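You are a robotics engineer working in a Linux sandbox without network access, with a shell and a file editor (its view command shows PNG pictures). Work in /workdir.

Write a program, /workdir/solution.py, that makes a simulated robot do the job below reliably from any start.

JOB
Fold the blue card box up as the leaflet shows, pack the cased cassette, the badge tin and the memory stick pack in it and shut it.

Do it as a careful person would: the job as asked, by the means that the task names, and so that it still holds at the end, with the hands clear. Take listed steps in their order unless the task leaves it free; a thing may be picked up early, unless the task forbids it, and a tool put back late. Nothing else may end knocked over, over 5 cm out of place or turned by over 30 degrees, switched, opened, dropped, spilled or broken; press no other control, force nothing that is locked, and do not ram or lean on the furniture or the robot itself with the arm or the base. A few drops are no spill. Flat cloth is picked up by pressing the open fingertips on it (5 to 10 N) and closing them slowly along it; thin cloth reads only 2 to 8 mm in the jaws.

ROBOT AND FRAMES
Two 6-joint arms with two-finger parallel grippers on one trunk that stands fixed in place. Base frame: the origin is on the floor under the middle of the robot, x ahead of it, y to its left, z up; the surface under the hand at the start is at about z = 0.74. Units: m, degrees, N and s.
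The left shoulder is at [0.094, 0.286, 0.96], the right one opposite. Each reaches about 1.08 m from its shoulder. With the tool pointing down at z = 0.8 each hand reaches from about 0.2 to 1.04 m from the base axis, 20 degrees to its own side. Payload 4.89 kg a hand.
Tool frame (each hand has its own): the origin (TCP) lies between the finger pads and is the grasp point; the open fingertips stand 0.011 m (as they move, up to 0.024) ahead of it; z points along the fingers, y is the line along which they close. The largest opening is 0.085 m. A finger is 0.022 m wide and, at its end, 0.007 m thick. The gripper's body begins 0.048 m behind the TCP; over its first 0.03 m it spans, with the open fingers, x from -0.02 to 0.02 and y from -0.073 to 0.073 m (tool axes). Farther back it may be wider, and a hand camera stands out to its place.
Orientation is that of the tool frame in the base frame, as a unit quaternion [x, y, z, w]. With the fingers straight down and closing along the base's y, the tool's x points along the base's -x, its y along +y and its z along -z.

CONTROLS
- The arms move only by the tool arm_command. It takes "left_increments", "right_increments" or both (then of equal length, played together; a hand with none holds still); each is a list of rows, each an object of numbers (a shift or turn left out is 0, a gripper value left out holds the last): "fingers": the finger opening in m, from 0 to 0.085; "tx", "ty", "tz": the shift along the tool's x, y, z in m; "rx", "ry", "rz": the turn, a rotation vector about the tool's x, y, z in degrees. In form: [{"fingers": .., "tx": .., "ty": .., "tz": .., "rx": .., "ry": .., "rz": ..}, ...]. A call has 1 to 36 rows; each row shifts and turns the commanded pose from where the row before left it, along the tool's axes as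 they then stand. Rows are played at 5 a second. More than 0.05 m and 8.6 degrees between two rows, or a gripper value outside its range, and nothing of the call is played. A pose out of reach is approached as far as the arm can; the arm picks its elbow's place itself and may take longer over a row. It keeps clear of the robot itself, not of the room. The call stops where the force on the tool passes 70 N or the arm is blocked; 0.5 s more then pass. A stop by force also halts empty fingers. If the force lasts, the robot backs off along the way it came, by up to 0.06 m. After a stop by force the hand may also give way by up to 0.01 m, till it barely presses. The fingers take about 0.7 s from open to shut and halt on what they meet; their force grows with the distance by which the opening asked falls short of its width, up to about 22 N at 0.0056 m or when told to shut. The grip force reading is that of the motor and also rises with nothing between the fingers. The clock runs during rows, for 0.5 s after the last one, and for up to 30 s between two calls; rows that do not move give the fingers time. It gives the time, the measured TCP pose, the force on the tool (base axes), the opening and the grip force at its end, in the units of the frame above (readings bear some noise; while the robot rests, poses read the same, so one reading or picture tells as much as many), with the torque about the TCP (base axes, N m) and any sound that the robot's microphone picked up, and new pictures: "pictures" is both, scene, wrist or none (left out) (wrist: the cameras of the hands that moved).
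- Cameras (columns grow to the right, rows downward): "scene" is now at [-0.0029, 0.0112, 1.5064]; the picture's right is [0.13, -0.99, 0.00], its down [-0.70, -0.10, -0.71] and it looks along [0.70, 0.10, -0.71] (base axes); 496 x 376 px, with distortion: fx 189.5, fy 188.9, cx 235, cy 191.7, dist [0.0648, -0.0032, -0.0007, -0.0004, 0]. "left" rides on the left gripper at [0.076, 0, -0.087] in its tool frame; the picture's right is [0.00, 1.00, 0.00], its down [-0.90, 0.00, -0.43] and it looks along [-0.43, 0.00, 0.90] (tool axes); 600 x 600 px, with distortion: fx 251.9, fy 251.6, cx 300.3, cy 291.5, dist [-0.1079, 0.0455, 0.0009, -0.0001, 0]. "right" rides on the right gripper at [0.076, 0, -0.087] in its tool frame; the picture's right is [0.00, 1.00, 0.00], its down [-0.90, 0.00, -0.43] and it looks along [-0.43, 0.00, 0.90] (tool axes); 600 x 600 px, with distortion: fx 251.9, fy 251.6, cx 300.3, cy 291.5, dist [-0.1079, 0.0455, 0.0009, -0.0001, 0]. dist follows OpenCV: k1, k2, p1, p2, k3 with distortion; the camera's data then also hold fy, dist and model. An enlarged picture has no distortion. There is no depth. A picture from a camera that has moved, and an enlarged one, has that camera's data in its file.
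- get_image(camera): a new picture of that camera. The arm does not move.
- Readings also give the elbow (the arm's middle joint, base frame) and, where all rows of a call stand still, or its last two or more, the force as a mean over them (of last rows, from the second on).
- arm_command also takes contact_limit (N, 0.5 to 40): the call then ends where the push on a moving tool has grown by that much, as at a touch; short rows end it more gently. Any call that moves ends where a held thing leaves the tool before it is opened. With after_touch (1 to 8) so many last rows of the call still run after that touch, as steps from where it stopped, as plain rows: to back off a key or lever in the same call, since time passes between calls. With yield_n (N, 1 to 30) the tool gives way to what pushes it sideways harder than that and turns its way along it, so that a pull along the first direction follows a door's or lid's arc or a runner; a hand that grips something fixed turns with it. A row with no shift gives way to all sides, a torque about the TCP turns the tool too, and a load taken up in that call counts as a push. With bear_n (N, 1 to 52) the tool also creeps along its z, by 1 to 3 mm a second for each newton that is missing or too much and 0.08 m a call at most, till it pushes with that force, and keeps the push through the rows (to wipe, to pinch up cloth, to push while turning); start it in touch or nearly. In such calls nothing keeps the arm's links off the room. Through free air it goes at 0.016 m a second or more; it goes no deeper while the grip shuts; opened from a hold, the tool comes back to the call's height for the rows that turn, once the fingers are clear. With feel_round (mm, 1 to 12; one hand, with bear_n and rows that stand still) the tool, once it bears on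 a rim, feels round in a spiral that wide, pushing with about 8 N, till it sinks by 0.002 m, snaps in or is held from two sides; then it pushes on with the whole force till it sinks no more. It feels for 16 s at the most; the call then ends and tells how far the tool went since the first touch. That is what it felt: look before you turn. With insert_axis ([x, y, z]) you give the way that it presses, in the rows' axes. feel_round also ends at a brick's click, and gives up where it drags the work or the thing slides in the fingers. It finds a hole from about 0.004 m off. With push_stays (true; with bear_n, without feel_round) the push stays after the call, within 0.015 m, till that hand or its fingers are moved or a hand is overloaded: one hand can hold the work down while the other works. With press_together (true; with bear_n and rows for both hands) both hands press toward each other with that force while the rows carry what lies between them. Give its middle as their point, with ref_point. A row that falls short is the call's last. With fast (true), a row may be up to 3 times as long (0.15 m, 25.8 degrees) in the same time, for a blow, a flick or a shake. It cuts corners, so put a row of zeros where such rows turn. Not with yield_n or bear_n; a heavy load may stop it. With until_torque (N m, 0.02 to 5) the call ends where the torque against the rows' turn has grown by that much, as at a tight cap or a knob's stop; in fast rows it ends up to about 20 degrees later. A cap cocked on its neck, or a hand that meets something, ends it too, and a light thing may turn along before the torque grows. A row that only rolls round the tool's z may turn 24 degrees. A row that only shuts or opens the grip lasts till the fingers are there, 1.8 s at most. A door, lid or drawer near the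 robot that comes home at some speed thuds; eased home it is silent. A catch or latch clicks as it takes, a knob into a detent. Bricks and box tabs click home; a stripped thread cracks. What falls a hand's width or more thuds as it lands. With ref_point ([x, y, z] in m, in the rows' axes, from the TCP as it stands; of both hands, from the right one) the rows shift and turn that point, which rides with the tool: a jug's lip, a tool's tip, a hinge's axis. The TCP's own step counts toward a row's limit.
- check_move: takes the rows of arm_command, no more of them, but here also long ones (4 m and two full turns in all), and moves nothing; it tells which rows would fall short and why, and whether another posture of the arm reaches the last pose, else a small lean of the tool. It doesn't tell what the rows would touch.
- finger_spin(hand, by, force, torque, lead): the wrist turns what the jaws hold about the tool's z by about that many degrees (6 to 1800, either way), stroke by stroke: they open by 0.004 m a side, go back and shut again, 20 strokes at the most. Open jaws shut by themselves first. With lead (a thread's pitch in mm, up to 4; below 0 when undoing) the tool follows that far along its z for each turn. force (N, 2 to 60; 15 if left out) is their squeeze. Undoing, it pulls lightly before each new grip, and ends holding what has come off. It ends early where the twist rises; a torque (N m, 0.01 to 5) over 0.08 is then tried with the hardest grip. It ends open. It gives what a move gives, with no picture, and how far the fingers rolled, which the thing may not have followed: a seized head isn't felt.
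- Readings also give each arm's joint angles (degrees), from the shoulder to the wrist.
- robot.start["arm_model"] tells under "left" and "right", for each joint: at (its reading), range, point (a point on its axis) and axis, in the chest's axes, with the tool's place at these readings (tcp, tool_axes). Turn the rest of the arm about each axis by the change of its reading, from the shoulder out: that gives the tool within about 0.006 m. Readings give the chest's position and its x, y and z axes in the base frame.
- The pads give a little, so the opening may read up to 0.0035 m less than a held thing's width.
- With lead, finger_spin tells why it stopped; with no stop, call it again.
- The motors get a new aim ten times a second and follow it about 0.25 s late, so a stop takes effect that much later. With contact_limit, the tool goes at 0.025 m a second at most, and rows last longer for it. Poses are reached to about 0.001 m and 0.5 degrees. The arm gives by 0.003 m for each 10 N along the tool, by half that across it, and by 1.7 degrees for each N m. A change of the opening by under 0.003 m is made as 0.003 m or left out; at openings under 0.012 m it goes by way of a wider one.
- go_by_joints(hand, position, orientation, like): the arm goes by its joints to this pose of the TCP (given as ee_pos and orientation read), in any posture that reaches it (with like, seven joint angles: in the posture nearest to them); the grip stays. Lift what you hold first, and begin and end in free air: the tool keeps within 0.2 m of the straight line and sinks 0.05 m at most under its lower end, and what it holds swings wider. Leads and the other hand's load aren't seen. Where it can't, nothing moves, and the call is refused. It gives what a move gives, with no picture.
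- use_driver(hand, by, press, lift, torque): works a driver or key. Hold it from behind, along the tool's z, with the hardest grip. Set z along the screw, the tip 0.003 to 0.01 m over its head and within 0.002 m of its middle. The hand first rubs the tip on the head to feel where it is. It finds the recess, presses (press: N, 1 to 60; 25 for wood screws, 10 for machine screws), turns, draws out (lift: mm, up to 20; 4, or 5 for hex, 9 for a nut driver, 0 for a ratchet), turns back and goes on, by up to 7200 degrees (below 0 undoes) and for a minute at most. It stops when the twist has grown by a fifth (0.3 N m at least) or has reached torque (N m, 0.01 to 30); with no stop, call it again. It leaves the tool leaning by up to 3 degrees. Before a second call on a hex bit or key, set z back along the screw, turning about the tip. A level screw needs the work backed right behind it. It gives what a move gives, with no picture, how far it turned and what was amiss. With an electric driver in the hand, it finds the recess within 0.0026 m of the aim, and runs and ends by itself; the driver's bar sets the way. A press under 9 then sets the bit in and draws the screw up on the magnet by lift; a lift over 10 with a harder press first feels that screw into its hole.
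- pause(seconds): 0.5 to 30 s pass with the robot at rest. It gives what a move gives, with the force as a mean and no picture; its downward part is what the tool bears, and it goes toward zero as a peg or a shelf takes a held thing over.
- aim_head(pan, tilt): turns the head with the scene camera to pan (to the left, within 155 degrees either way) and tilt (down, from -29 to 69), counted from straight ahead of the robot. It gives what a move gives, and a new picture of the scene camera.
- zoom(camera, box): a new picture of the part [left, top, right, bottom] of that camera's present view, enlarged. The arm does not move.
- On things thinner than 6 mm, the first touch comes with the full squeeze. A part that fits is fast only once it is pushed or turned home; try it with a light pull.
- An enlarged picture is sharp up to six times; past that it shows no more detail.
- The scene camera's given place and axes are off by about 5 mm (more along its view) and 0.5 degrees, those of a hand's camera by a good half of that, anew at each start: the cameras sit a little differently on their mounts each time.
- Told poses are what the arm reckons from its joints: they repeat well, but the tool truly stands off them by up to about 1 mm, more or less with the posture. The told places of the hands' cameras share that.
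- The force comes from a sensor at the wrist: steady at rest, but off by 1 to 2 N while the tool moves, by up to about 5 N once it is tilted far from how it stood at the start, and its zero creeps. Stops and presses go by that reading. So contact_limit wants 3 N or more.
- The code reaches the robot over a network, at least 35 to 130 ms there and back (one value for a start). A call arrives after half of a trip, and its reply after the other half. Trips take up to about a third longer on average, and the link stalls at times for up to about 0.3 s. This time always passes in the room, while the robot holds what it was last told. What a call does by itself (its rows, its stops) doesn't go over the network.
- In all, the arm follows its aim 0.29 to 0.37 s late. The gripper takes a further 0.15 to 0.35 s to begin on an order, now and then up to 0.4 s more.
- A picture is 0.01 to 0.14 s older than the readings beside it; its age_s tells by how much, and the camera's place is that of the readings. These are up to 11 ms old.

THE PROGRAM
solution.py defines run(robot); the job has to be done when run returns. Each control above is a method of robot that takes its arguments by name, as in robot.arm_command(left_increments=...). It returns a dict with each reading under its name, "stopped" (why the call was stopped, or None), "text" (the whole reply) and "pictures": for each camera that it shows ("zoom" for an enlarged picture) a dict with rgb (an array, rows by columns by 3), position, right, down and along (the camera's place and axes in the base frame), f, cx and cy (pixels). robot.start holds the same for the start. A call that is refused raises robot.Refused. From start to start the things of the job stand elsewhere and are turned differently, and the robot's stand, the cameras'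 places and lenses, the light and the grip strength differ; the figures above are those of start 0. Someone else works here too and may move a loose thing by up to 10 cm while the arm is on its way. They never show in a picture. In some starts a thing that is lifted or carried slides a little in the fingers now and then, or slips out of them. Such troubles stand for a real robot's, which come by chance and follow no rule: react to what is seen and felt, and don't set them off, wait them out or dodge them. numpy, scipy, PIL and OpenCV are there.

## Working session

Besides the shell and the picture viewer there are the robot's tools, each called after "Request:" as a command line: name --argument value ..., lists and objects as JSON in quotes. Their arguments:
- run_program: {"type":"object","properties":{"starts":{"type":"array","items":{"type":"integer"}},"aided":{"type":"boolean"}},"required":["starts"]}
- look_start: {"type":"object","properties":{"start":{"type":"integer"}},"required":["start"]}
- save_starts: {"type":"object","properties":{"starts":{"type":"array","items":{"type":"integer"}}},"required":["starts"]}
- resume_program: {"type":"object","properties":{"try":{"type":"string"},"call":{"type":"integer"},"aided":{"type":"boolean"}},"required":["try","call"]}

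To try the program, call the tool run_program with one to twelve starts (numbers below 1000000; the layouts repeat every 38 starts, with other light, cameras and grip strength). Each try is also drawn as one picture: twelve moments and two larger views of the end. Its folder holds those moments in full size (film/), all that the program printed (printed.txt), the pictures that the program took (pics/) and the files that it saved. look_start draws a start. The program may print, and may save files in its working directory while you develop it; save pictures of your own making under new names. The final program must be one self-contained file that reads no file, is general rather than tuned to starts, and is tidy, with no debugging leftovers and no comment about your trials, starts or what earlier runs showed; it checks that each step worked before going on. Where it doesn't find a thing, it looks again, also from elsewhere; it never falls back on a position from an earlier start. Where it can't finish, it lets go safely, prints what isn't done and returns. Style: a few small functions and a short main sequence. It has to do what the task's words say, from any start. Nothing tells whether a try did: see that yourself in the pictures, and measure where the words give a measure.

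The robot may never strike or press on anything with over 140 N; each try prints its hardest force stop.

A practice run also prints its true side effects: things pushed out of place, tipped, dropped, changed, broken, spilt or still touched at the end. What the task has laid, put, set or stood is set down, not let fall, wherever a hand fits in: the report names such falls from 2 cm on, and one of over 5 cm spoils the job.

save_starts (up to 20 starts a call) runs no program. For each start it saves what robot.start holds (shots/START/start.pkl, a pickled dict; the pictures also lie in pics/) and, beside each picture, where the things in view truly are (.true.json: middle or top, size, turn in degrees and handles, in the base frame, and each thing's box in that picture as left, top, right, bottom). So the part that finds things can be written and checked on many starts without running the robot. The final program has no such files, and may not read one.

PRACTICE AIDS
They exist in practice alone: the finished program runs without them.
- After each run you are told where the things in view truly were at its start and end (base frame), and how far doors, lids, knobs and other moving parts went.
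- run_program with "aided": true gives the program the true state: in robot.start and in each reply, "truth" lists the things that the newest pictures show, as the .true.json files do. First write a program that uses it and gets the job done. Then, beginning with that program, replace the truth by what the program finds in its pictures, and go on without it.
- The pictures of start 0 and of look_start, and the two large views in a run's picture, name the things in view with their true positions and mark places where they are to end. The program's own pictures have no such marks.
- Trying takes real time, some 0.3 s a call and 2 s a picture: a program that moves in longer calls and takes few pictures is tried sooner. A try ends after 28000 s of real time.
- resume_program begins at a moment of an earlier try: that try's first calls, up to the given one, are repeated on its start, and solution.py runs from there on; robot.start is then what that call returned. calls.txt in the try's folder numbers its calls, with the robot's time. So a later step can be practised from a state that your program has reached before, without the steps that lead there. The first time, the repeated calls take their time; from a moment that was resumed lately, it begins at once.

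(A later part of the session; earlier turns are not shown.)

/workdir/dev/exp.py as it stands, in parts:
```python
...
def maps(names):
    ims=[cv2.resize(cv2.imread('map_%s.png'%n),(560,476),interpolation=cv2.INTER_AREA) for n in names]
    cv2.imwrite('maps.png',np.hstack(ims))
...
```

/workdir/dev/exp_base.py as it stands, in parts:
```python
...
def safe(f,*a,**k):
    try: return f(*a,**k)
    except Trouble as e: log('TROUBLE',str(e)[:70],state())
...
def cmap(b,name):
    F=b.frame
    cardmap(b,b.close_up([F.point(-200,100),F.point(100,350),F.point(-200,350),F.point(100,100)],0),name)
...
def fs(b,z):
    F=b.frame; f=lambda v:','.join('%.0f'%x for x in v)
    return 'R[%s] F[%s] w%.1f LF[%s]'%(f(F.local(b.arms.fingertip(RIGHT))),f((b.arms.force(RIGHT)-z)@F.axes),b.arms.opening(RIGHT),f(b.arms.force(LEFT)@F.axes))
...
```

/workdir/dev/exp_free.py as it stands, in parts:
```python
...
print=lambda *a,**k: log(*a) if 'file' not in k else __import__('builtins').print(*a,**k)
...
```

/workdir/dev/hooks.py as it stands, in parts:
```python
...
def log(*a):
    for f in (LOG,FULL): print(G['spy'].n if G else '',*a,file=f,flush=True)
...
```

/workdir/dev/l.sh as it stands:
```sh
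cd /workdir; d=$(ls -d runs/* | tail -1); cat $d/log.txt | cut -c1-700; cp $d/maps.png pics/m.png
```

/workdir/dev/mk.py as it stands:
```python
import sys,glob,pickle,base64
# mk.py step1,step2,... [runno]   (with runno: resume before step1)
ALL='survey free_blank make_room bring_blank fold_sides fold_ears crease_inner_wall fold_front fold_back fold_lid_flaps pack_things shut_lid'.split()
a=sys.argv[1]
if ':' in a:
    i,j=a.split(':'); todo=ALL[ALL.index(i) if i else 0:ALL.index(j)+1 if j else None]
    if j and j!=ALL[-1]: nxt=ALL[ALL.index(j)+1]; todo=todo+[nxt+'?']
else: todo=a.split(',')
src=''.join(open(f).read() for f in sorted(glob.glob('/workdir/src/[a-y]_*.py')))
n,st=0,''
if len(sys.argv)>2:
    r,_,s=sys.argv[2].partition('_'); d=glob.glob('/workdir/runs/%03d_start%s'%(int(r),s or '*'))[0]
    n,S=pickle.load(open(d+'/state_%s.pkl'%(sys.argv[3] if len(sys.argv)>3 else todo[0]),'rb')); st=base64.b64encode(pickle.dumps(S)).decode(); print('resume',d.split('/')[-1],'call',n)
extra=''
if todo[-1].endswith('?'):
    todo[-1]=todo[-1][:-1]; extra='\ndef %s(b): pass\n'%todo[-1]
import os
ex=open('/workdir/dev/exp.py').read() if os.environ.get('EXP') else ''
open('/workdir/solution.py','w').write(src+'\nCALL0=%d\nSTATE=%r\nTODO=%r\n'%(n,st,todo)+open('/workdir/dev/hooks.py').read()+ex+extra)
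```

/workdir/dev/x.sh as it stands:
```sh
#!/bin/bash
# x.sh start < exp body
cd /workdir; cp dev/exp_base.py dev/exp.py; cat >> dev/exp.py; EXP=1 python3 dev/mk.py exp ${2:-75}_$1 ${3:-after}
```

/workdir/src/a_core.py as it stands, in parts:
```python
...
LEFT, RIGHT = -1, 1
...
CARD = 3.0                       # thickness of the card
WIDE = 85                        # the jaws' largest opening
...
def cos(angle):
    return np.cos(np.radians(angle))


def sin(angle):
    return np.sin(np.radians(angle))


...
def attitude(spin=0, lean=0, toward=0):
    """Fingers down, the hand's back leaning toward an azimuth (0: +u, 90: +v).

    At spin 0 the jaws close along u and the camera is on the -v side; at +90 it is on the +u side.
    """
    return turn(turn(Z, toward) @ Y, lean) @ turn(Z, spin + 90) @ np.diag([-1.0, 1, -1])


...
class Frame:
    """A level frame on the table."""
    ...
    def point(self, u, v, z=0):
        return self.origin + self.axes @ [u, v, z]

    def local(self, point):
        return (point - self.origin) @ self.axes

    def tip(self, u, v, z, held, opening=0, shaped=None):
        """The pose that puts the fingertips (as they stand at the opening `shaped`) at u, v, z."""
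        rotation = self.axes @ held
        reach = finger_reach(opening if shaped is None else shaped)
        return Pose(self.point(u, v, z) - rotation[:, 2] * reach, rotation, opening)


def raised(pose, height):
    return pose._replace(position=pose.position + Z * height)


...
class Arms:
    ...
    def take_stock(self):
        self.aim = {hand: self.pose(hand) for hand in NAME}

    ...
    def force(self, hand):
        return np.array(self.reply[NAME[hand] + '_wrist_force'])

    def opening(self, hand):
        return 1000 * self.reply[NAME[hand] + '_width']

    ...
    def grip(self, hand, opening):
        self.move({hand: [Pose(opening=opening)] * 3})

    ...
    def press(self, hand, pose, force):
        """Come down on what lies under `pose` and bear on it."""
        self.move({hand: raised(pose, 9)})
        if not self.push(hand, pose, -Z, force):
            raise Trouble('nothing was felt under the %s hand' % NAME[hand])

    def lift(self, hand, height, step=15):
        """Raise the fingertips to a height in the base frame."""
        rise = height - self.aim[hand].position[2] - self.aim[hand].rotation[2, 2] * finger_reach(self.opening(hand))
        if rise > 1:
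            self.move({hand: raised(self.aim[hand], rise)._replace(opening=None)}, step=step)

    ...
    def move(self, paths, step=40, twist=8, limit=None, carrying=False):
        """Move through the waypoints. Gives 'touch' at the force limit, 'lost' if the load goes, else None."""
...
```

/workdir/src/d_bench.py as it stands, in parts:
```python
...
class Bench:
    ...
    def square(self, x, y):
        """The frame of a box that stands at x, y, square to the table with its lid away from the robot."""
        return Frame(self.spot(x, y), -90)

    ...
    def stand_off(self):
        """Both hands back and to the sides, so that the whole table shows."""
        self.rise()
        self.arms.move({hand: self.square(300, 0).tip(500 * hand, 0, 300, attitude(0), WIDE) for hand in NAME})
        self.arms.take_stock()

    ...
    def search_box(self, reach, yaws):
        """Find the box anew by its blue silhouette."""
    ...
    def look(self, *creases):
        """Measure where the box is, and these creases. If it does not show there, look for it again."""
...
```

Request:
resume_program --try "086_start48" --call 233 --aided true

```text
start 48: the program ran to its end; ended at 482 s after 11 calls; force stops 1, the hardest at 70 N; side effects: none; picture: runs/087_start48/film.png
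truly, at the start (base frame, m): blue card box middle [0.644, -0.154, 0.742], turned -171.0 degrees; cased cassette middle [0.753, 0.02, 0.775], turned -26.0 degrees; blue card box inside top [0.644, -0.156, 0.743], turned -171.0 degrees; badge tin middle [0.546, 0.116, 0.749], turned -11.0 degrees; memory stick pack middle [0.674, 0.127, 0.748], turned -12.0 degrees; cover nut middle [0.654, 0.34, 0.855], turned -90.0 degrees; blue card box right lid wing middle [0.566, -0.365, 0.743], turned to -0.0 degrees (shut 90.0, open 0.0); blue card box lid middle [0.673, -0.345, 0.743], turned to 0.8 degrees (shut 90.0, open 0.0); tape echo mix knob middle [0.6, 0.256, 0.778], turned to 135.0 degrees (shut 0.0, open 270.0); head cover middle [0.654, 0.34, 0.827], turned -90.0 degrees; blue card box back wall middle [0.659, -0.252, 0.742], turned to 0.3 degrees (shut 90.0, open 0.0); blue card box right back ear middle [0.541, -0.27, 0.742], turned to 0.0 degrees (shut 90.0, open 0.0); tape echo repeat knob middle [0.6, 0.298, 0.778], turned to 135.0 degrees (shut 0.0, open 270.0); blue card box lid flap middle [0.687, -0.434, 0.745], turned to -0.0 degrees (shut 90.0, open 0.0); tape echo time knob middle [0.6, 0.34, 0.778], turned to 135.0 degrees (shut 0.0, open 270.0); blue card box left lid wing middle [0.781, -0.331, 0.743], turned to -0.0 degrees (shut 90.0, open 0.0)
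truly, at the end (base frame, m): blue card box middle [0.627, -0.11, 0.742], turned -167.0 degrees; cased cassette middle [0.491, 0.435, 0.775], turned 0.0 degrees; blue card box inside top [0.628, -0.112, 0.743], turned -167.0 degrees; badge tin middle [0.489, 0.346, 0.749], turned -11.0 degrees; memory stick pack middle [0.491, 0.256, 0.748], turned 0.0 degrees; blue card box lid flap middle [0.693, -0.385, 0.747], turned to 0.6 degrees (shut 90.0, open 0.0); blue card box lid middle [0.672, -0.298, 0.744], turned to 1.2 degrees (shut 90.0, open 0.0); blue card box left lid wing middle [0.779, -0.275, 0.744], turned to 0.6 degrees (shut 90.0, open 0.0); blue card box right lid wing middle [0.567, -0.326, 0.745], turned to 1.4 degrees (shut 90.0, open 0.0); blue card box back wall middle [0.65, -0.206, 0.742], turned to 0.5 degrees (shut 90.0, open 0.0); teal t-shirt middle [0.665, -0.569, 0.759], its own corners (two of the hem, then the upper outer ends) [[0.597, -0.608, 0.746], [0.636, -0.574, 0.742], [0.689, -0.614, 0.741], [0.663, -0.395, 0.759]], the middle of its top edge [0.715, -0.532, 0.742], 29% lying open; blue card box left back ear middle [0.766, -0.178, 0.742], turned to 1.0 degrees (shut 90.0, open 0.0); box leaflet middle [0.931, -0.192, 0.873], turned -91.0 degrees; blue card box right back ear middle [0.535, -0.233, 0.742], turned to 1.1 degrees (shut 90.0, open 0.0); blue card box left side middle [0.743, -0.082, 0.742], turned to 0.5 degrees (shut 90.0, open 0.0); blue card box right side middle [0.512, -0.137, 0.742], turned to 0.5 degrees (shut 90.0, open 0.0)
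truly, parts that move: blue card box right lid wing turns from 90 (shut) to 0 (open) degrees: -0 at the start, -0 to 1.4 on the way, 1.4 at the end; blue card box lid turns from 90 (shut) to 0 (open) degrees: 0.8 at the start, 0 to 1.5 on the way, 1.2 at the end; tape echo mix knob turns from 0 (shut) to 270 (open) degrees: 135 at the start, 135 to 135 on the way, 135 at the end; blue card box back wall turns from 90 (shut) to 0 (open) degrees: 0.3 at the start, -0.1 to 0.9 on the way, 0.5 at the end; blue card box right back ear turns from 90 (shut) to 0 (open) degrees: 0 at the start, 0 to 1.2 on the way, 1.1 at the end; tape echo repeat knob turns from 0 (shut) to 270 (open) degrees: 135 at the start, 135 to 135 on the way, 135 at the end; blue card box lid flap turns from 90 (shut) to 0 (open) degrees: -0 at the start, -0 to 9.4 on the way, 0.6 at the end; tape echo time knob turns from 0 (shut) to 270 (open) degrees: 135 at the start, 135 to 135 on the way, 135 at the end
```

```bash
cd /workdir; bash dev/l.sh
```

```text
23 == exp t=0
23 time_s: 456.1
left_ee_pos: [0.6352, -0.2862, 0.7701]
left_orientation: [0.672, 0.657, -0.138, 0.312]
left_wrist_force: [-4.5, -3.8, 5.8]
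left_torque: [0.38, -0.46, 0.46]
left_width: 0.0
left_gripper_force: 23.6
left_joint angles: [37.0, 62.5, 0.0, 68.7, 166.3, 69.8, -47.9]
left_elbow: [0.3571, 0.187, 1.156]
right_ee_pos: [0.6771, -0.5096, 0.7725]
right_orientation: [-0.083, 0.992, 0.09, -0.007]
right_wrist_force: [0.2, 2.2, 4.5]
right_torque: [0.07, 0.01, -0.02]
right_width: 0.0029
right_gripper_force: 35.0
right_joint angles: [-24.1, 36.4, 0.0, 99.5, 130.1, 81.4, -34.0]
right_elbow: [0.293, -0.5169, 1.3022]
right joints allow a turn about the tool's z of: [210.0, -140.0]
chest position: [-0.0002, 0.0001, 0.96]
chest axes: [[1.0, -0.0001, 0.0003], [0.0001, 1.0, 0.0001], [-0.0003, -0.0001, 1.0]]
head pan, tilt: [5.0, 50.1]
stops so far: 1, the hardest at 70 N
stopped in row 2 (left hand):
23  L[27,144,12]F[5,3,6]w0 R[24,351,9]F[-1,-2,4]w3
30 look 0.71 629.0,-110.8,-166.2 T(627,-110,-167,0)
34 done t=482
```

View /workdir/pics/m.png

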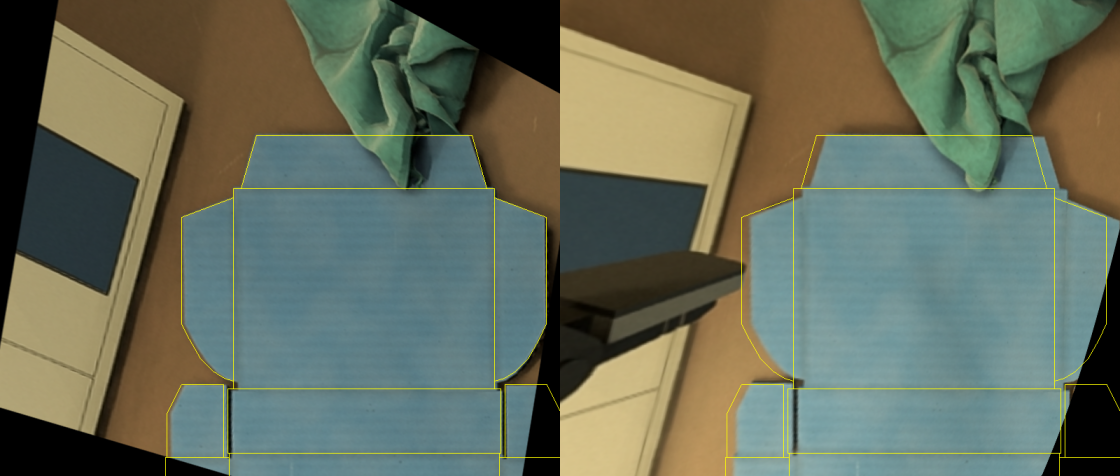

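```bash
cd /workdir; for d in runs/07[6-9]_* runs/08[0-5]_*; do echo "### $d"; sed -n '/^def exp(b)/,$p' $d/solution.py | cut -c1-220; grep -v "^[0-9]* \(above\|look \|pick\)" $d/log.txt | cut -c1-260 | tail -14; done 2>/dev/null | head -230
```

```text
### runs/076_start48
def exp(b):
    arms=b.arms
    at,z,hold=pull_test(b,(25,205),(38,283),90,[(u,0,8) for u in range(8,90,8)])
    cmap(b,'a'); arms.grip(RIGHT,50); b.look(); hmap(b,'b'); maps('ab'); b.stand_off(); shirt(b)
106 pinched R[36,284,8] F[-1,-2,11] w6.4 LF[7,-6,37]
107 R[37,291,9] F[-0,-1,0] w6.4 LF[3,3,30]
108 R[38,298,8] F[-1,-5,2] w6.4 LF[5,-1,36]
109 R[38,305,8] F[-0,-7,0] w6.4 LF[3,2,33]
110 R[38,313,8] F[-1,-6,-0] w6.1 LF[2,4,34]
111 R[38,321,8] F[-0,-6,0] w6.4 LF[3,4,33]
112 R[38,330,8] F[-0,-4,0] w3.5 LF[2,3,34]
113 R[38,336,8] F[-0,-9,-0] w3.5 LF[3,4,34]
114 R[38,342,7] F[-0,-14,-1] w3.5 LF[2,5,33]
115 R[38,347,7] F[-0,-20,-1] w3.5 LF[2,11,33]
116 R[38,353,7] F[-1,-24,-0] w3.5 LF[2,15,33]
117 R[38,361,7] F[0,-25,1] w3.5 LF[3,17,32]
127 shirt   ([0.644, -0.178], -167.0) rlw=0/z744
127 done t=257
### runs/077_start48
def exp(b):
    arms=b.arms
    at,z,hold=pull_test(b,(25,195),(38,283),90,[(u,0,8) for u in (20,40,55,62)])
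    sweep(b,at,z,(-20,0,3),78,[(0,e) for e in range(10,111,10)],20)
    cmap(b,'a'); arms.grip(RIGHT,50); b.look(); hmap(b,'b'); maps('ab'); b.stand_off(); shirt(b)
98 == exp t=0
106 down R[37,285,12] F[-0,1,1] w75.2 LF[3,5,34]
107 pinched R[35,284,8] F[-2,2,7] w6.4 LF[3,6,29]
108 R[37,301,8] F[-3,-3,4] w6.4 LF[4,3,37]
109 R[37,321,7] F[-1,-7,2] w6.4 LF[8,-5,42]
110 R[37,333,7] F[-1,-14,0] w6.4 LF[3,6,34]
111 R[37,338,6] F[-2,-15,1] w6.4 LF[4,7,34]
115 az0 el10 r99 T10 R[38,350,16] F[-2,-10,-1] w6.1 LF[4,8,34]
119 az0 el20 r139 T1 R[38,384,47] F[-1,-0,-1] w4.8 LF[6,-2,40]
123 az0 el30 r169 T1 R[38,410,87] F[-0,-0,-1] w4.8 LF[3,6,31]
133 shirt   None
133 done t=266
### runs/078_start48
def exp(b):
    arms=b.arms; arms.take_stock(); b.look()
    at,z,hold=pull_test(b,(25,195),(38,287),90,[(u,0,6) for u in (4,8)],zpinch=CARD-1)
    sweep(b,at,z,(-23,0,3),32,[(0,e) for e in range(10,131,10)],22,100)
    cmap(b,'a'); arms.grip(RIGHT,50); b.look(); hmap(b,'b'); maps('ab'); b.stand_off(); shirt(b)
98 == exp t=0
109 down R[37,288,13] F[-0,1,0] w75.2 LF[7,-7,45]
110 pinched R[36,287,8] F[-1,-2,13] w5.6 LF[8,-7,45]
111 R[36,290,9] F[-1,-2,5] w5.6 LF[8,-5,42]
112 R[36,294,8] F[-2,-1,5] w5.6 LF[2,6,35]
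116 az0 el10 r72 T0 R[38,325,14] F[-0,0,0] w5.1 LF[4,2,40]
120 az0 el20 r102 T10 R[38,356,36] F[-0,-9,-4] w5.6 LF[4,3,40]
126 LOOK FAILED 0.05 643.7,-153.6,-170.6
134 shirt   None
134 done t=332
### runs/079_start48
def exp(b):
    arms=b.arms
    at,z,hold=lift_test(b,(30,215),(35,268),90,15,[(0,0,z) for z in range(20,150,8)])
    arms.move({RIGHT:at(0,0,15)},step=8); arms.grip(RIGHT,70); arms.lift(RIGHT,900); arms.lift(LEFT,900); hmap(b,'b'); maps('ab')
103 R[34,269,21] F[0,-0,-2] w3.5 LF[4,1,3]
104 R[35,268,28] F[-0,0,-3] w3.5 LF[4,1,5]
105 R[35,268,35] F[-0,-0,-7] w3.5 LF[5,1,9]
106 R[35,267,42] F[-1,-2,-10] w3.5 LF[5,2,14]
107 R[34,267,50] F[-1,-2,-14] w3.5 LF[6,2,19]
108 R[35,267,58] F[-0,-2,-13] w3.5 LF[6,2,21]
109 R[34,267,68] F[-0,-0,-7] w2.4 LF[4,2,12]
110 R[34,267,75] F[-0,-0,-9] w2.4 LF[5,1,14]
111 R[35,267,83] F[0,-1,-9] w1.9 LF[4,1,15]
112 R[35,267,91] F[-0,-1,-11] w1.9 LF[5,1,15]
113 R[34,267,99] F[0,-1,-10] w1.9 LF[4,1,16]
114   STOP stopped in row 3 (right hand): the held thing left the tool; the commanded pose is now the
115 R[36,268,108] F[0,0,-1] w0.0 LF[4,1,2]
122 done t=248
### runs/080_start48
def exp(b):
    at,z,hold=bite_test(b,(35,205),(48,352),90,[(u,0,9) for u in range(10,150,8)],spin=180)
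    finish(b,at,60)
122 R[47,416,14] F[0,-4,5] w8.0 LF[10,-5,52]
123 R[47,424,13] F[0,-4,4] w8.0 LF[10,-6,52]
124 R[47,433,13] F[0,-2,2] w8.0 LF[10,-5,52]
125 R[47,441,13] F[-0,-2,2] w8.0 LF[10,-6,52]
126 R[48,449,13] F[-1,-2,1] w8.0 LF[10,-6,52]
127 R[47,457,13] F[-0,-1,2] w8.0 LF[10,-5,52]
128 R[48,465,13] F[-0,-1,1] w8.0 LF[10,-5,52]
129 R[48,472,13] F[-0,-2,2] w8.0 LF[10,-5,52]
130 R[47,480,14] F[0,-1,2] w8.0 LF[10,-5,52]
131 R[48,489,14] F[-0,-1,1] w8.0 LF[10,-4,52]
132 R[48,497,13] F[0,-2,1] w8.0 LF[10,-5,52]
138   NOTE right hand out of reach, approached as far as the arm can: row 5 (row 5: joint 6 at its end (1 is at the shoulder); short by 0.001 m and 4.0 degrees)
140   NOTE right hand out of reach, approached as far as the arm can: row 1 (row 1: joint 6 at its end (1 is at the shoulder); short by 0.009 m and 8.0 degrees)
141 done t=276
### runs/081_start48
def exp(b):
    arms=b.arms; arms.take_stock(); arms.grip(RIGHT,80); arms.lift(RIGHT,900); arms.lift(LEFT,800)
    arms.move({RIGHT:b.square(680,-560).tip(0,0,160,attitude(90))}); hmap(b,'c')
    at,z,hold=bite_test(b,(35,205),(35,345),90,[(u,0,7) for u in range(10,150,7)],spin=0,opening=70,zp=2)
    finish(b,at,60); maps('cab')
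109 FAILED 92, in move
    self.note(self.robot.arm_command(pictures='none', **options, **{
              ~~~~~~~~~~~~~~~~~~~~~~^^^^^^^^^^^^^^^^^^^^^^^^^^^^^^^^
        NAME[hand] + '_increments': self.increments(hand, poses) for hand, poses in now.items()}))
        ^^^^^^^^^^^^^^^^^^^^^^^^^^^^^^^^^^^^^^^^^^^^^^^^^^^^^^^^^^^^^^^^^^^^^^^^^^^^^^^^^^^^^^^^^
  File "solution.py", line 1440, in call
    r=getattr(s.r,k)(**kw); s.n+=1; s.t=r.get('time_s',s.t)
           ~~~~~~~~~~~~^^
Refused: row 1 steps farther than a row can; nothing moved

### runs/082_start48
def exp(b):
    arms=b.arms
    at,z,hold=bite_test(b,(35,205),(48,352),90,[(110,0,12)],spin=0,hold_force=22)
    arms.grip(RIGHT,80); arms.lift(RIGHT,900); arms.lift(LEFT,800); hmap(b,'c'); log('second')
    at,z,hold=bite_test(b,(35,205),(35,345),90,[(u,0,7) for u in range(10,150,7)],spin=0,opening=70,zp=2)
    finish(b,at,60); maps('cab')
144 R[34,392,7] F[-1,-30,0] w4.8 LF[4,12,53]
145 R[34,399,7] F[0,-29,0] w4.5 LF[3,16,52]
146 R[33,412,9] F[0,-13,0] w2.4 LF[4,15,53]
147 R[34,417,9] F[0,-19,-0] w2.9 LF[3,15,53]
148 R[33,422,8] F[-0,-24,-0] w2.9 LF[4,16,53]
149 R[34,428,8] F[-0,-28,1] w2.9 LF[3,17,53]
150 R[34,432,8] F[-1,-33,1] w3.2 LF[3,17,53]
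151 R[34,438,8] F[-0,-37,1] w5.1 LF[3,19,52]
152 R[34,444,8] F[0,-39,2] w5.1 LF[2,24,52]
153 R[34,466,9] F[-0,-0,0] w2.4 LF[3,22,52]
154 R[35,473,10] F[0,-1,-0] w2.4 LF[3,21,53]
155 R[34,480,10] F[0,-1,-0] w2.4 LF[3,21,53]
156 R[34,487,9] F[1,-1,0] w2.4 LF[3,20,53]
165 done t=321
### runs/083_start41
124 pull 20.0 3 4.0 [-9. 11. 60.]
125 pull 30.0 2 4.0 [-1.  2. 55.]
126 pull 40.0 2 4.0 [ 4. -4. 46.]
127 pull 50.0 2 4.0 [-10.  16.  63.]
128 pull 60.0 1 4.0 [-7. 10. 59.]
129 pull 70.0 2 4.0 [-4.  6. 54.]
130 pull 80.0 2 4.0 [-2.  3. 54.]
131 pull 90.0 1 4.0 [-1.  3. 54.]
132 pull 100.0 2 4.0 [-1.  3. 54.]
133 pull 110.0 2 4.0 [-1.  3. 54.]
142 teal 4848 [ 787.9 -615.2] over 7 [-126.7  241.9]
144 shirt moved [ -1. -50.] [25.3 36.9 37.7 29.5 50. ]
144 == after t=309
144 done t=309
### runs/083_start47
    self.note(self.robot.arm_command(pictures='none', **options, **{
              ~~~~~~~~~~~~~~~~~~~~~~^^^^^^^^^^^^^^^^^^^^^^^^^^^^^^^^
        NAME[hand] + '_increments': self.increments(hand, poses) for hand, poses in now.items()}))
        ^^^^^^^^^^^^^^^^^^^^^^^^^^^^^^^^^^^^^^^^^^^^^^^^^^^^^^^^^^^^^^^^^^^^^^^^^^^^^^^^^^^^^^^^^
  File "solution.py", line 1441, in call
    r=getattr(s.r,k)(**kw); s.n+=1; s.t=r.get('time_s',s.t)
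           ~~~~~~~~~~~~^^
Refused: the controller broke the call off; the robot may have moved

143 FAILED in free_blank Refused('the controller broke the call off; the robot may have moved')
### runs/083_start51
    self.note(self.robot.arm_command(pictures='none', **options, **{
              ~~~~~~~~~~~~~~~~~~~~~~^^^^^^^^^^^^^^^^^^^^^^^^^^^^^^^^
        NAME[hand] + '_increments': self.increments(hand, poses) for hand, poses in now.items()}))
        ^^^^^^^^^^^^^^^^^^^^^^^^^^^^^^^^^^^^^^^^^^^^^^^^^^^^^^^^^^^^^^^^^^^^^^^^^^^^^^^^^^^^^^^^^
  File "solution.py", line 1441, in call
    r=getattr(s.r,k)(**kw); s.n+=1; s.t=r.get('time_s',s.t)
           ~~~~~~~~~~~~^^
Refused: row 1 steps farther than a row can; nothing moved

205 FAILED in free_blank Refused('row 1 steps farther than a row can; nothing moved')
### runs/084_start51
def exp(b):
    peel_test(b,(-44,203),(-47,220),3,range(45,180,7),shots=(2,))
    maps(['s2','a','b'])
169 45:2/1/w1.6 52:3/1/w1.6 59:3/1/w1.6 66:3/1/w1.6 73:3/2/w1.9 80:5/4/w1.9 87:7/6/w1.9 94:7/7/w1.9 101:11/10/w1.9 108:14/14/w1.9 115:17/18/w2.4 122:20/21/w2.4 129:22/25/w2.4 136:20/25/w1.9 143:23/28/w2.4 150:24/30/w2.9 157:26/33/w2.4 164:3/1/w0.0
172   NOTE left hand out of reach, approached as far as the arm can: row 1 (row 1: joint 3 at its end (1 is at the shoulder); short by 0.009 m and 0.0 degrees)
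175   STOP stopped in row 4 (left hand): the force on the tool passed its limit at 82 N (the readings
175 FAILED ,'b')
                                                                  ~~~~~~~~~^^^^^^^^^^^
  File "solution.py", line 153, in lift
    self.move({hand: raised(self.aim[hand], rise)._replace(opening=None)}, step=step)
    ~~~~~~~~~^^^^^^^^^^^^^^^^^^^^^^^^^^^^^^^^^^^^^^^^^^^^^^^^^^^^^^^^^^^^^^^^^^^^^^^^
  File "solution.py", line 1471, in w
    r=fn(*a,**k); after(r,*a,**k); return r
  File "solution.py", line 210, in move
    raise Trouble('an arm was stopped: ' + stop)
<run_path>.Trouble: an arm was stopped: stopped in row 4 (left hand): the force on the tool passed its limit at 82 N (the readings are from after the stop) (hand on the other arm); the commanded pose is now the measured one

### runs/085_start51
def exp(b):
    b.arms.take_stock(); b.box.update(x=689.7,y=-249.1,yaw=-183.3)
    b.stand_off()
    level_test(b,(-50,265),90,72,190)
    maps('ab')
142 == exp t=0
144   NOTE left hand out of reach, approached as far as the arm can: row 24 (row 24: joint 3 at its end (1 is at the shoulder); short by 0.006 m and 1.0 degrees)
152 down R[-51,339,9] F[-0,2,8] w71.2 LF[3,-1,19]
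154 pinched R[-52,333,7] F[-1,-11,9] w7.7 LF[-0,4,18]
167   STOP stopped in row 3 (left hand): the force on the tool passed its limit at 70 N (the readings
167 TROUBLE an arm was stopped: stopped in row 3 (left hand): the force on the too  L[-53,88,7]F[-1,-3,5]w0 R[-47,400,6]F[-1,0,1]w4
167 14:27(w8 L8,51) 27:17 41:24 55:25 69:35(w6 L21,49) 79:44 81>:-1
173   NOTE left hand out of reach, approached as far as the arm can: row 3 (row 3: joint 3 at its end (1 is at the shoulder); short by 0.021 m and 0.0 degrees)
175 LOOK FAILED 0.19 689.7,-249.1,-183.3
181 done t=459
```

```bash
cd /workdir; python3 - <<'EOF'
import cv2,numpy as np
rows=[cv2.imread('runs/%s_start48/maps.png'%n) for n in ('076','077','078','079')]
rows=[cv2.resize(r,None,fx=0.7,fy=0.7) for r in rows if r is not None]
cv2.imwrite('pics/m.png',np.vstack([np.hstack(rows[:2]),np.hstack(rows[2:4])]))
EOF
```

```text
(no output)
```

View /workdir/pics/m.png

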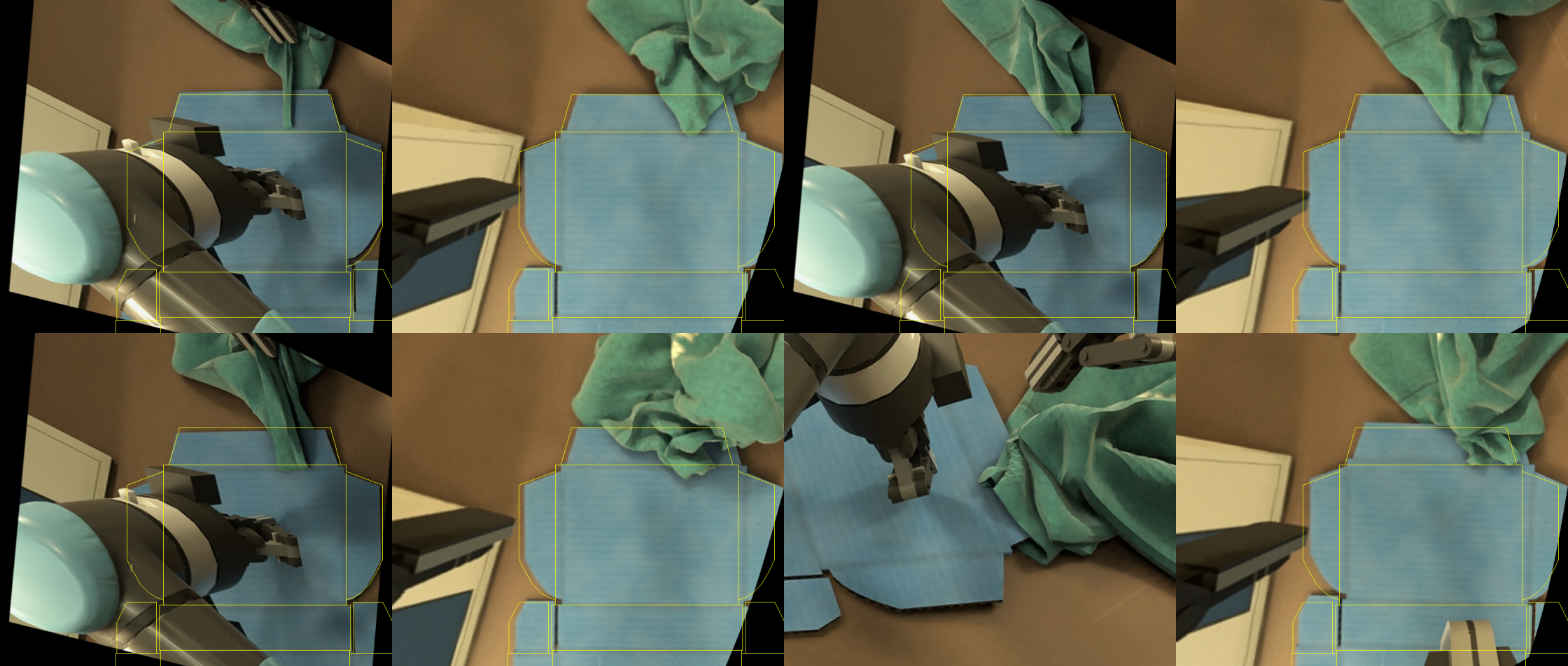

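```bash
cd /workdir; cat >> dev/exp_base.py <<'EOF'
def along_test(b,anchor,pinch,hold_uv,sgn=1,tmax=45,rmax=190,hold_force=48,opening=70,az_end=0,z=8,spin=0):
    arms=b.arms; F=b.frame; line=Frame(F.point(*anchor),F.yaw+(0 if sgn>0 else 180)); way=line.axes[:,0]
    p=line.local(F.point(*pinch)); r=np.linalg.norm(p[:2]); az=np.degrees(np.arctan2(p[1],p[0]))
    hold=b.square(*F.point(*hold_uv)[:2]).tip(0,0,CARD+5,attitude(-90,35,200))
    jaws=lambda r,a,z,o=None:line.tip(r*cos(a),r*sin(a),z,attitude(spin,8,az),o,0)
    arms.move({RIGHT:[jaws(r,az,160,opening),jaws(r,az,80)]}); zero=arms.force(RIGHT)
    arms.move({RIGHT:jaws(r,az,-4)},step=5,limit=18); log('down',fs(b,zero))
    arms.move({RIGHT:[jaws(r,az,2-o/11,o) for o in range(opening-10,-1,-10)]}); arms.grip(RIGHT,0); log('pinched',fs(b,zero))
    arms.move({RIGHT:[jaws(r,az,z+2)]+[jaws(r,a,z+2) for a in np.linspace(az,az_end,6)]},step=8)
    arms.move({LEFT:raised(hold,70)}); arms.press(LEFT,hold,hold_force); log('held',fs(b,zero))
    out,top=[],0
    for k in range(45):
        T=np.linalg.norm((zero-arms.force(RIGHT))[:2]); top=max(top,T)
        if arms.opening(RIGHT)<0.7 or r>rmax or (top>15 and T<3) or T>tmax: break
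        r+=np.clip((tmax+4-T)/4,3,10)
        safe(arms.move,{RIGHT:jaws(r,az_end,z)},step=3)
        out.append('%.0f:%.0f'%(r,np.linalg.norm((zero-arms.force(RIGHT))[:2]))+('(w%.0f L%.0f,%.0f)'%(arms.opening(RIGHT),arms.force(LEFT)@way,arms.force(LEFT)[2]) if k%4==0 else ''))
        if np.linalg.norm(arms.force(LEFT))>67: break
    log(*out); cmap(b,'a')
    arms.move({RIGHT:jaws(max(r-20,0),az_end,15)},step=6); arms.grip(RIGHT,WIDE); arms.lift(RIGHT,880); arms.move({LEFT:raised(hold,8)},step=3)
    b.look(); b.stand_off(); cmap(b,'b')
def refind(b):
    b.arms.take_stock(); b.stand_off(); b.search_box(350, range(0,360,3)); b.look(); b.stand_off(); cmap(b,'c')
EOF
bash dev/x.sh 48 86 free_blank <<'EOF'
def exp(b):
    refind(b)
    along_test(b,(33,266),(38,335),(-5,245))
    maps('cab')
EOF
```

```text
resume 086_start48 call 23
```

Request:
resume_program --try "086_start48" --call 144 --aided true

```text
start 48: the program ran to its end; ended at 349 s after 43 calls; force stops 0; side effects: merch tee was pushed out of place; picture: runs/088_start48/film.png
truly, at the start (base frame, m): blue card box middle [0.644, -0.154, 0.742], turned -171.0 degrees; cased cassette middle [0.753, 0.02, 0.775], turned -26.0 degrees; blue card box inside top [0.644, -0.156, 0.743], turned -171.0 degrees; badge tin middle [0.546, 0.116, 0.749], turned -11.0 degrees; memory stick pack middle [0.674, 0.127, 0.748], turned -12.0 degrees; cover nut middle [0.654, 0.34, 0.855], turned -90.0 degrees; blue card box right lid wing middle [0.566, -0.365, 0.743], turned to -0.0 degrees (shut 90.0, open 0.0); blue card box lid middle [0.673, -0.345, 0.743], turned to 0.8 degrees (shut 90.0, open 0.0); tape echo mix knob middle [0.6, 0.256, 0.778], turned to 135.0 degrees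 (shut 0.0, open 270.0); head cover middle [0.654, 0.34, 0.827], turned -90.0 degrees; blue card box back wall middle [0.659, -0.252, 0.742], turned to 0.3 degrees (shut 90.0, open 0.0); blue card box right back ear middle [0.541, -0.27, 0.742], turned to 0.0 degrees (shut 90.0, open 0.0); tape echo repeat knob middle [0.6, 0.298, 0.778], turned to 135.0 degrees (shut 0.0, open 270.0); blue card box lid flap middle [0.687, -0.434, 0.745], turned to -0.0 degrees (shut 90.0, open 0.0); tape echo time knob middle [0.6, 0.34, 0.778], turned to 135.0 degrees (shut 0.0, open 270.0); blue card box left lid wing middle [0.781, -0.331, 0.743], turned to -0.0 degrees (shut 90.0, open 0.0)
truly, at the end (base frame, m): blue card box middle [0.557, -0.057, 0.742], turned -170.0 degrees; cased cassette middle [0.491, 0.435, 0.775], turned 0.0 degrees; blue card box inside top [0.557, -0.059, 0.743], turned -170.0 degrees; badge tin middle [0.489, 0.346, 0.749], turned -11.0 degrees; memory stick pack middle [0.491, 0.256, 0.748], turned 0.0 degrees; teal t-shirt middle [0.563, -0.476, 0.759], its own corners (two of the hem, then the upper outer ends) [[0.552, -0.523, 0.745], [0.555, -0.475, 0.741], [0.694, -0.569, 0.741], [0.527, -0.325, 0.754]], the middle of its top edge [0.587, -0.445, 0.742], 29% lying open; cracked pinch roller middle [0.59, 0.53, 0.747], turned -90.0 degrees; blue card box right lid wing middle [0.485, -0.27, 0.743], turned to -0.0 degrees (shut 90.0, open 0.0); cover nut middle [0.654, 0.34, 0.855], turned -90.0 degrees; tape echo time knob middle [0.6, 0.34, 0.778], turned to 135.0 degrees (shut 0.0, open 270.0); head cover middle [0.654, 0.34, 0.827], turned -90.0 degrees
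truly, parts that move: blue card box right lid wing turns from 90 (shut) to 0 (open) degrees: -0 at the start, -0 to -0 on the way, -0 at the end; blue card box lid turns from 90 (shut) to 0 (open) degrees: 0.8 at the start, -0.6 to 0.8 on the way, 0.1 at the end; tape echo mix knob turns from 0 (shut) to 270 (open) degrees: 135 at the start, 135 to 135 on the way, 135 at the end; blue card box back wall turns from 90 (shut) to 0 (open) degrees: 0.3 at the start, -0.2 to 0.5 on the way, 0.2 at the end; blue card box right back ear turns from 90 (shut) to 0 (open) degrees: 0 at the start, 0 to 0.4 on the way, 0.4 at the end; tape echo repeat knob turns from 0 (shut) to 270 (open) degrees: 135 at the start, 135 to 135 on the way, 135 at the end; blue card box lid flap turns from 90 (shut) to 0 (open) degrees: -0 at the start, -0.2 to 0.2 on the way, -0.2 at the end; tape echo time knob turns from 0 (shut) to 270 (open) degrees: 135 at the start, 135 to 135 on the way, 135 at the end
```

```bash
cd /workdir; bash dev/l.sh
```

```text
23 == exp t=0
27 look 0.76 633.1,-84.3,-169.9 T(632,-84,-170,0)
31 down R[36,337,7] F[1,0,7] w70.7 LF[0,0,0]
33 pinched R[36,336,6] F[2,-0,10] w7.7 LF[-0,0,0]
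39 held R[101,266,11] F[0,1,-0] w6.7 LF[15,-13,48]
52 79:1(w7 L6,41) 89:2 99:2 109:4 119:7(w7 L6,42) 129:8 139:11 149:11 158:12(w7 L7,42) 168:8 178:10 187:15 196:6(w6 L10,41)
60 LOOK FAILED 0.06 633.1,-84.3,-169.9 T(557,-57,-170,0)
64 look 0.78 558.2,-57.8,-169.4 T(557,-57,-170,0)
66 done t=348
```

View /workdir/pics/m.png

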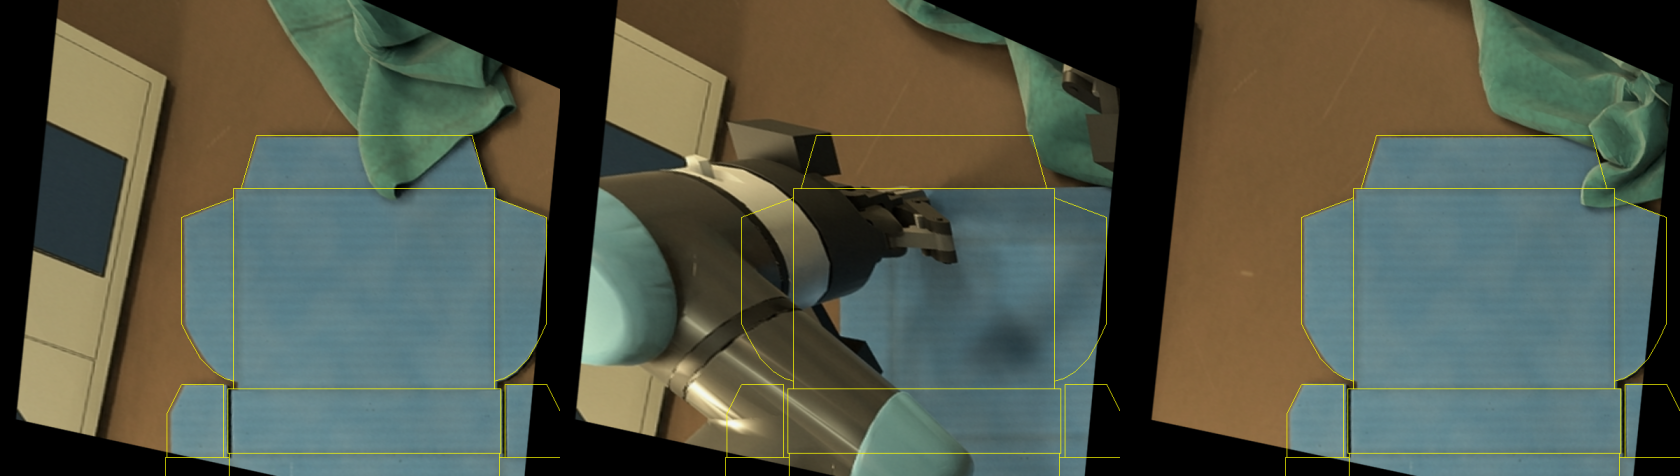

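```bash
cd /workdir; ls runs/075_start47 runs/075_start51 | head -40; python3 - <<'EOF'
import cv2,numpy as np,glob
ims=[]
for p in ('runs/085_start51/map_b.png','runs/084_start51/map_a.png','runs/075_start47/maps.png','runs/075_start51/maps.png'):
    im=cv2.imread(p)
    if im is not None: ims.append(cv2.resize(im,(int(im.shape[1]*450/im.shape[0]),450))); print(p,im.shape)
cv2.imwrite('pics/m.png',np.hstack(ims))
EOF
```

```text
runs/075_start47:
calls.txt
film
film.png
full.txt
log.txt
map_hand.png
map_scene.png
pics
printed.txt
solution.py
state_after.pkl
state_exp.pkl
state_make_room.pkl

runs/075_start51:
calls.txt
film
film.png
full.txt
log.txt
map_hand.png
map_scene.png
pics
printed.txt
solution.py
state_after.pkl
state_exp.pkl
state_make_room.pkl
runs/085_start51/map_b.png (680, 800, 3)
runs/084_start51/map_a.png (375, 496, 3)[ WARN:0@0.031] global loadsave.cpp:275 findDecoder imread_('runs/075_start47/maps.png'): can't open/read file: check file path/integrity
[ WARN:0@0.031] global loadsave.cpp:275 findDecoder imread_('runs/075_start51/maps.png'): can't open/read file: check file path/integrity
```

View /workdir/pics/m.png

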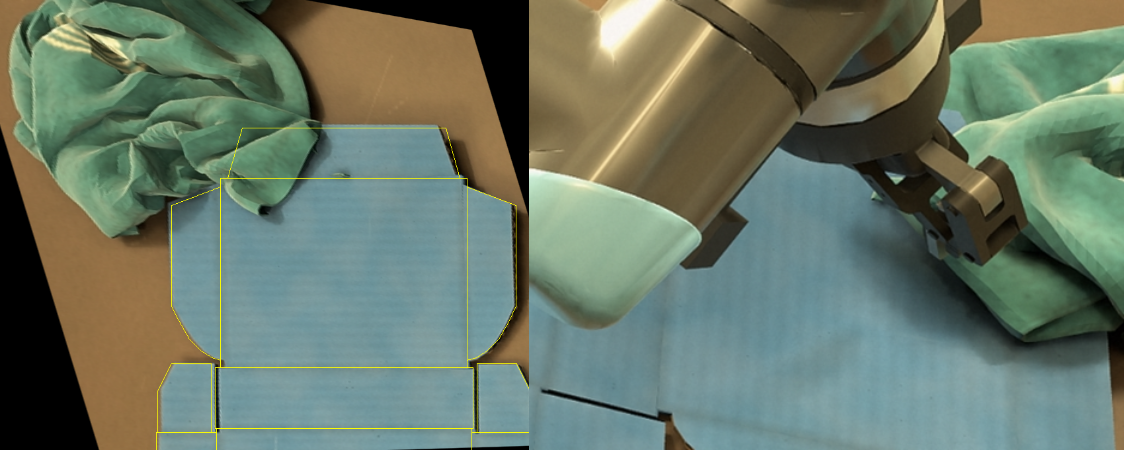

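```bash
cd /workdir; python3 - <<'EOF'
import cv2,numpy as np,glob
rows=[]
for s in (47,51):
    ims=[cv2.imread('runs/075_start%d/map_%s.png'%(s,k)) for k in ('scene','hand')]
    rows.append(np.hstack([cv2.resize(i,(int(i.shape[1]*600/i.shape[0]),600)) for i in ims]))
w=max(r.shape[1] for r in rows)
cv2.imwrite('pics/m.png',np.vstack([np.pad(r,((0,0),(0,w-r.shape[1]),(0,0))) for r in rows]))
EOF
tail -5 runs/075_start47/log.txt runs/075_start51/log.txt | cut -c1-250
```

```text
tail: option used in invalid context -- 5
```

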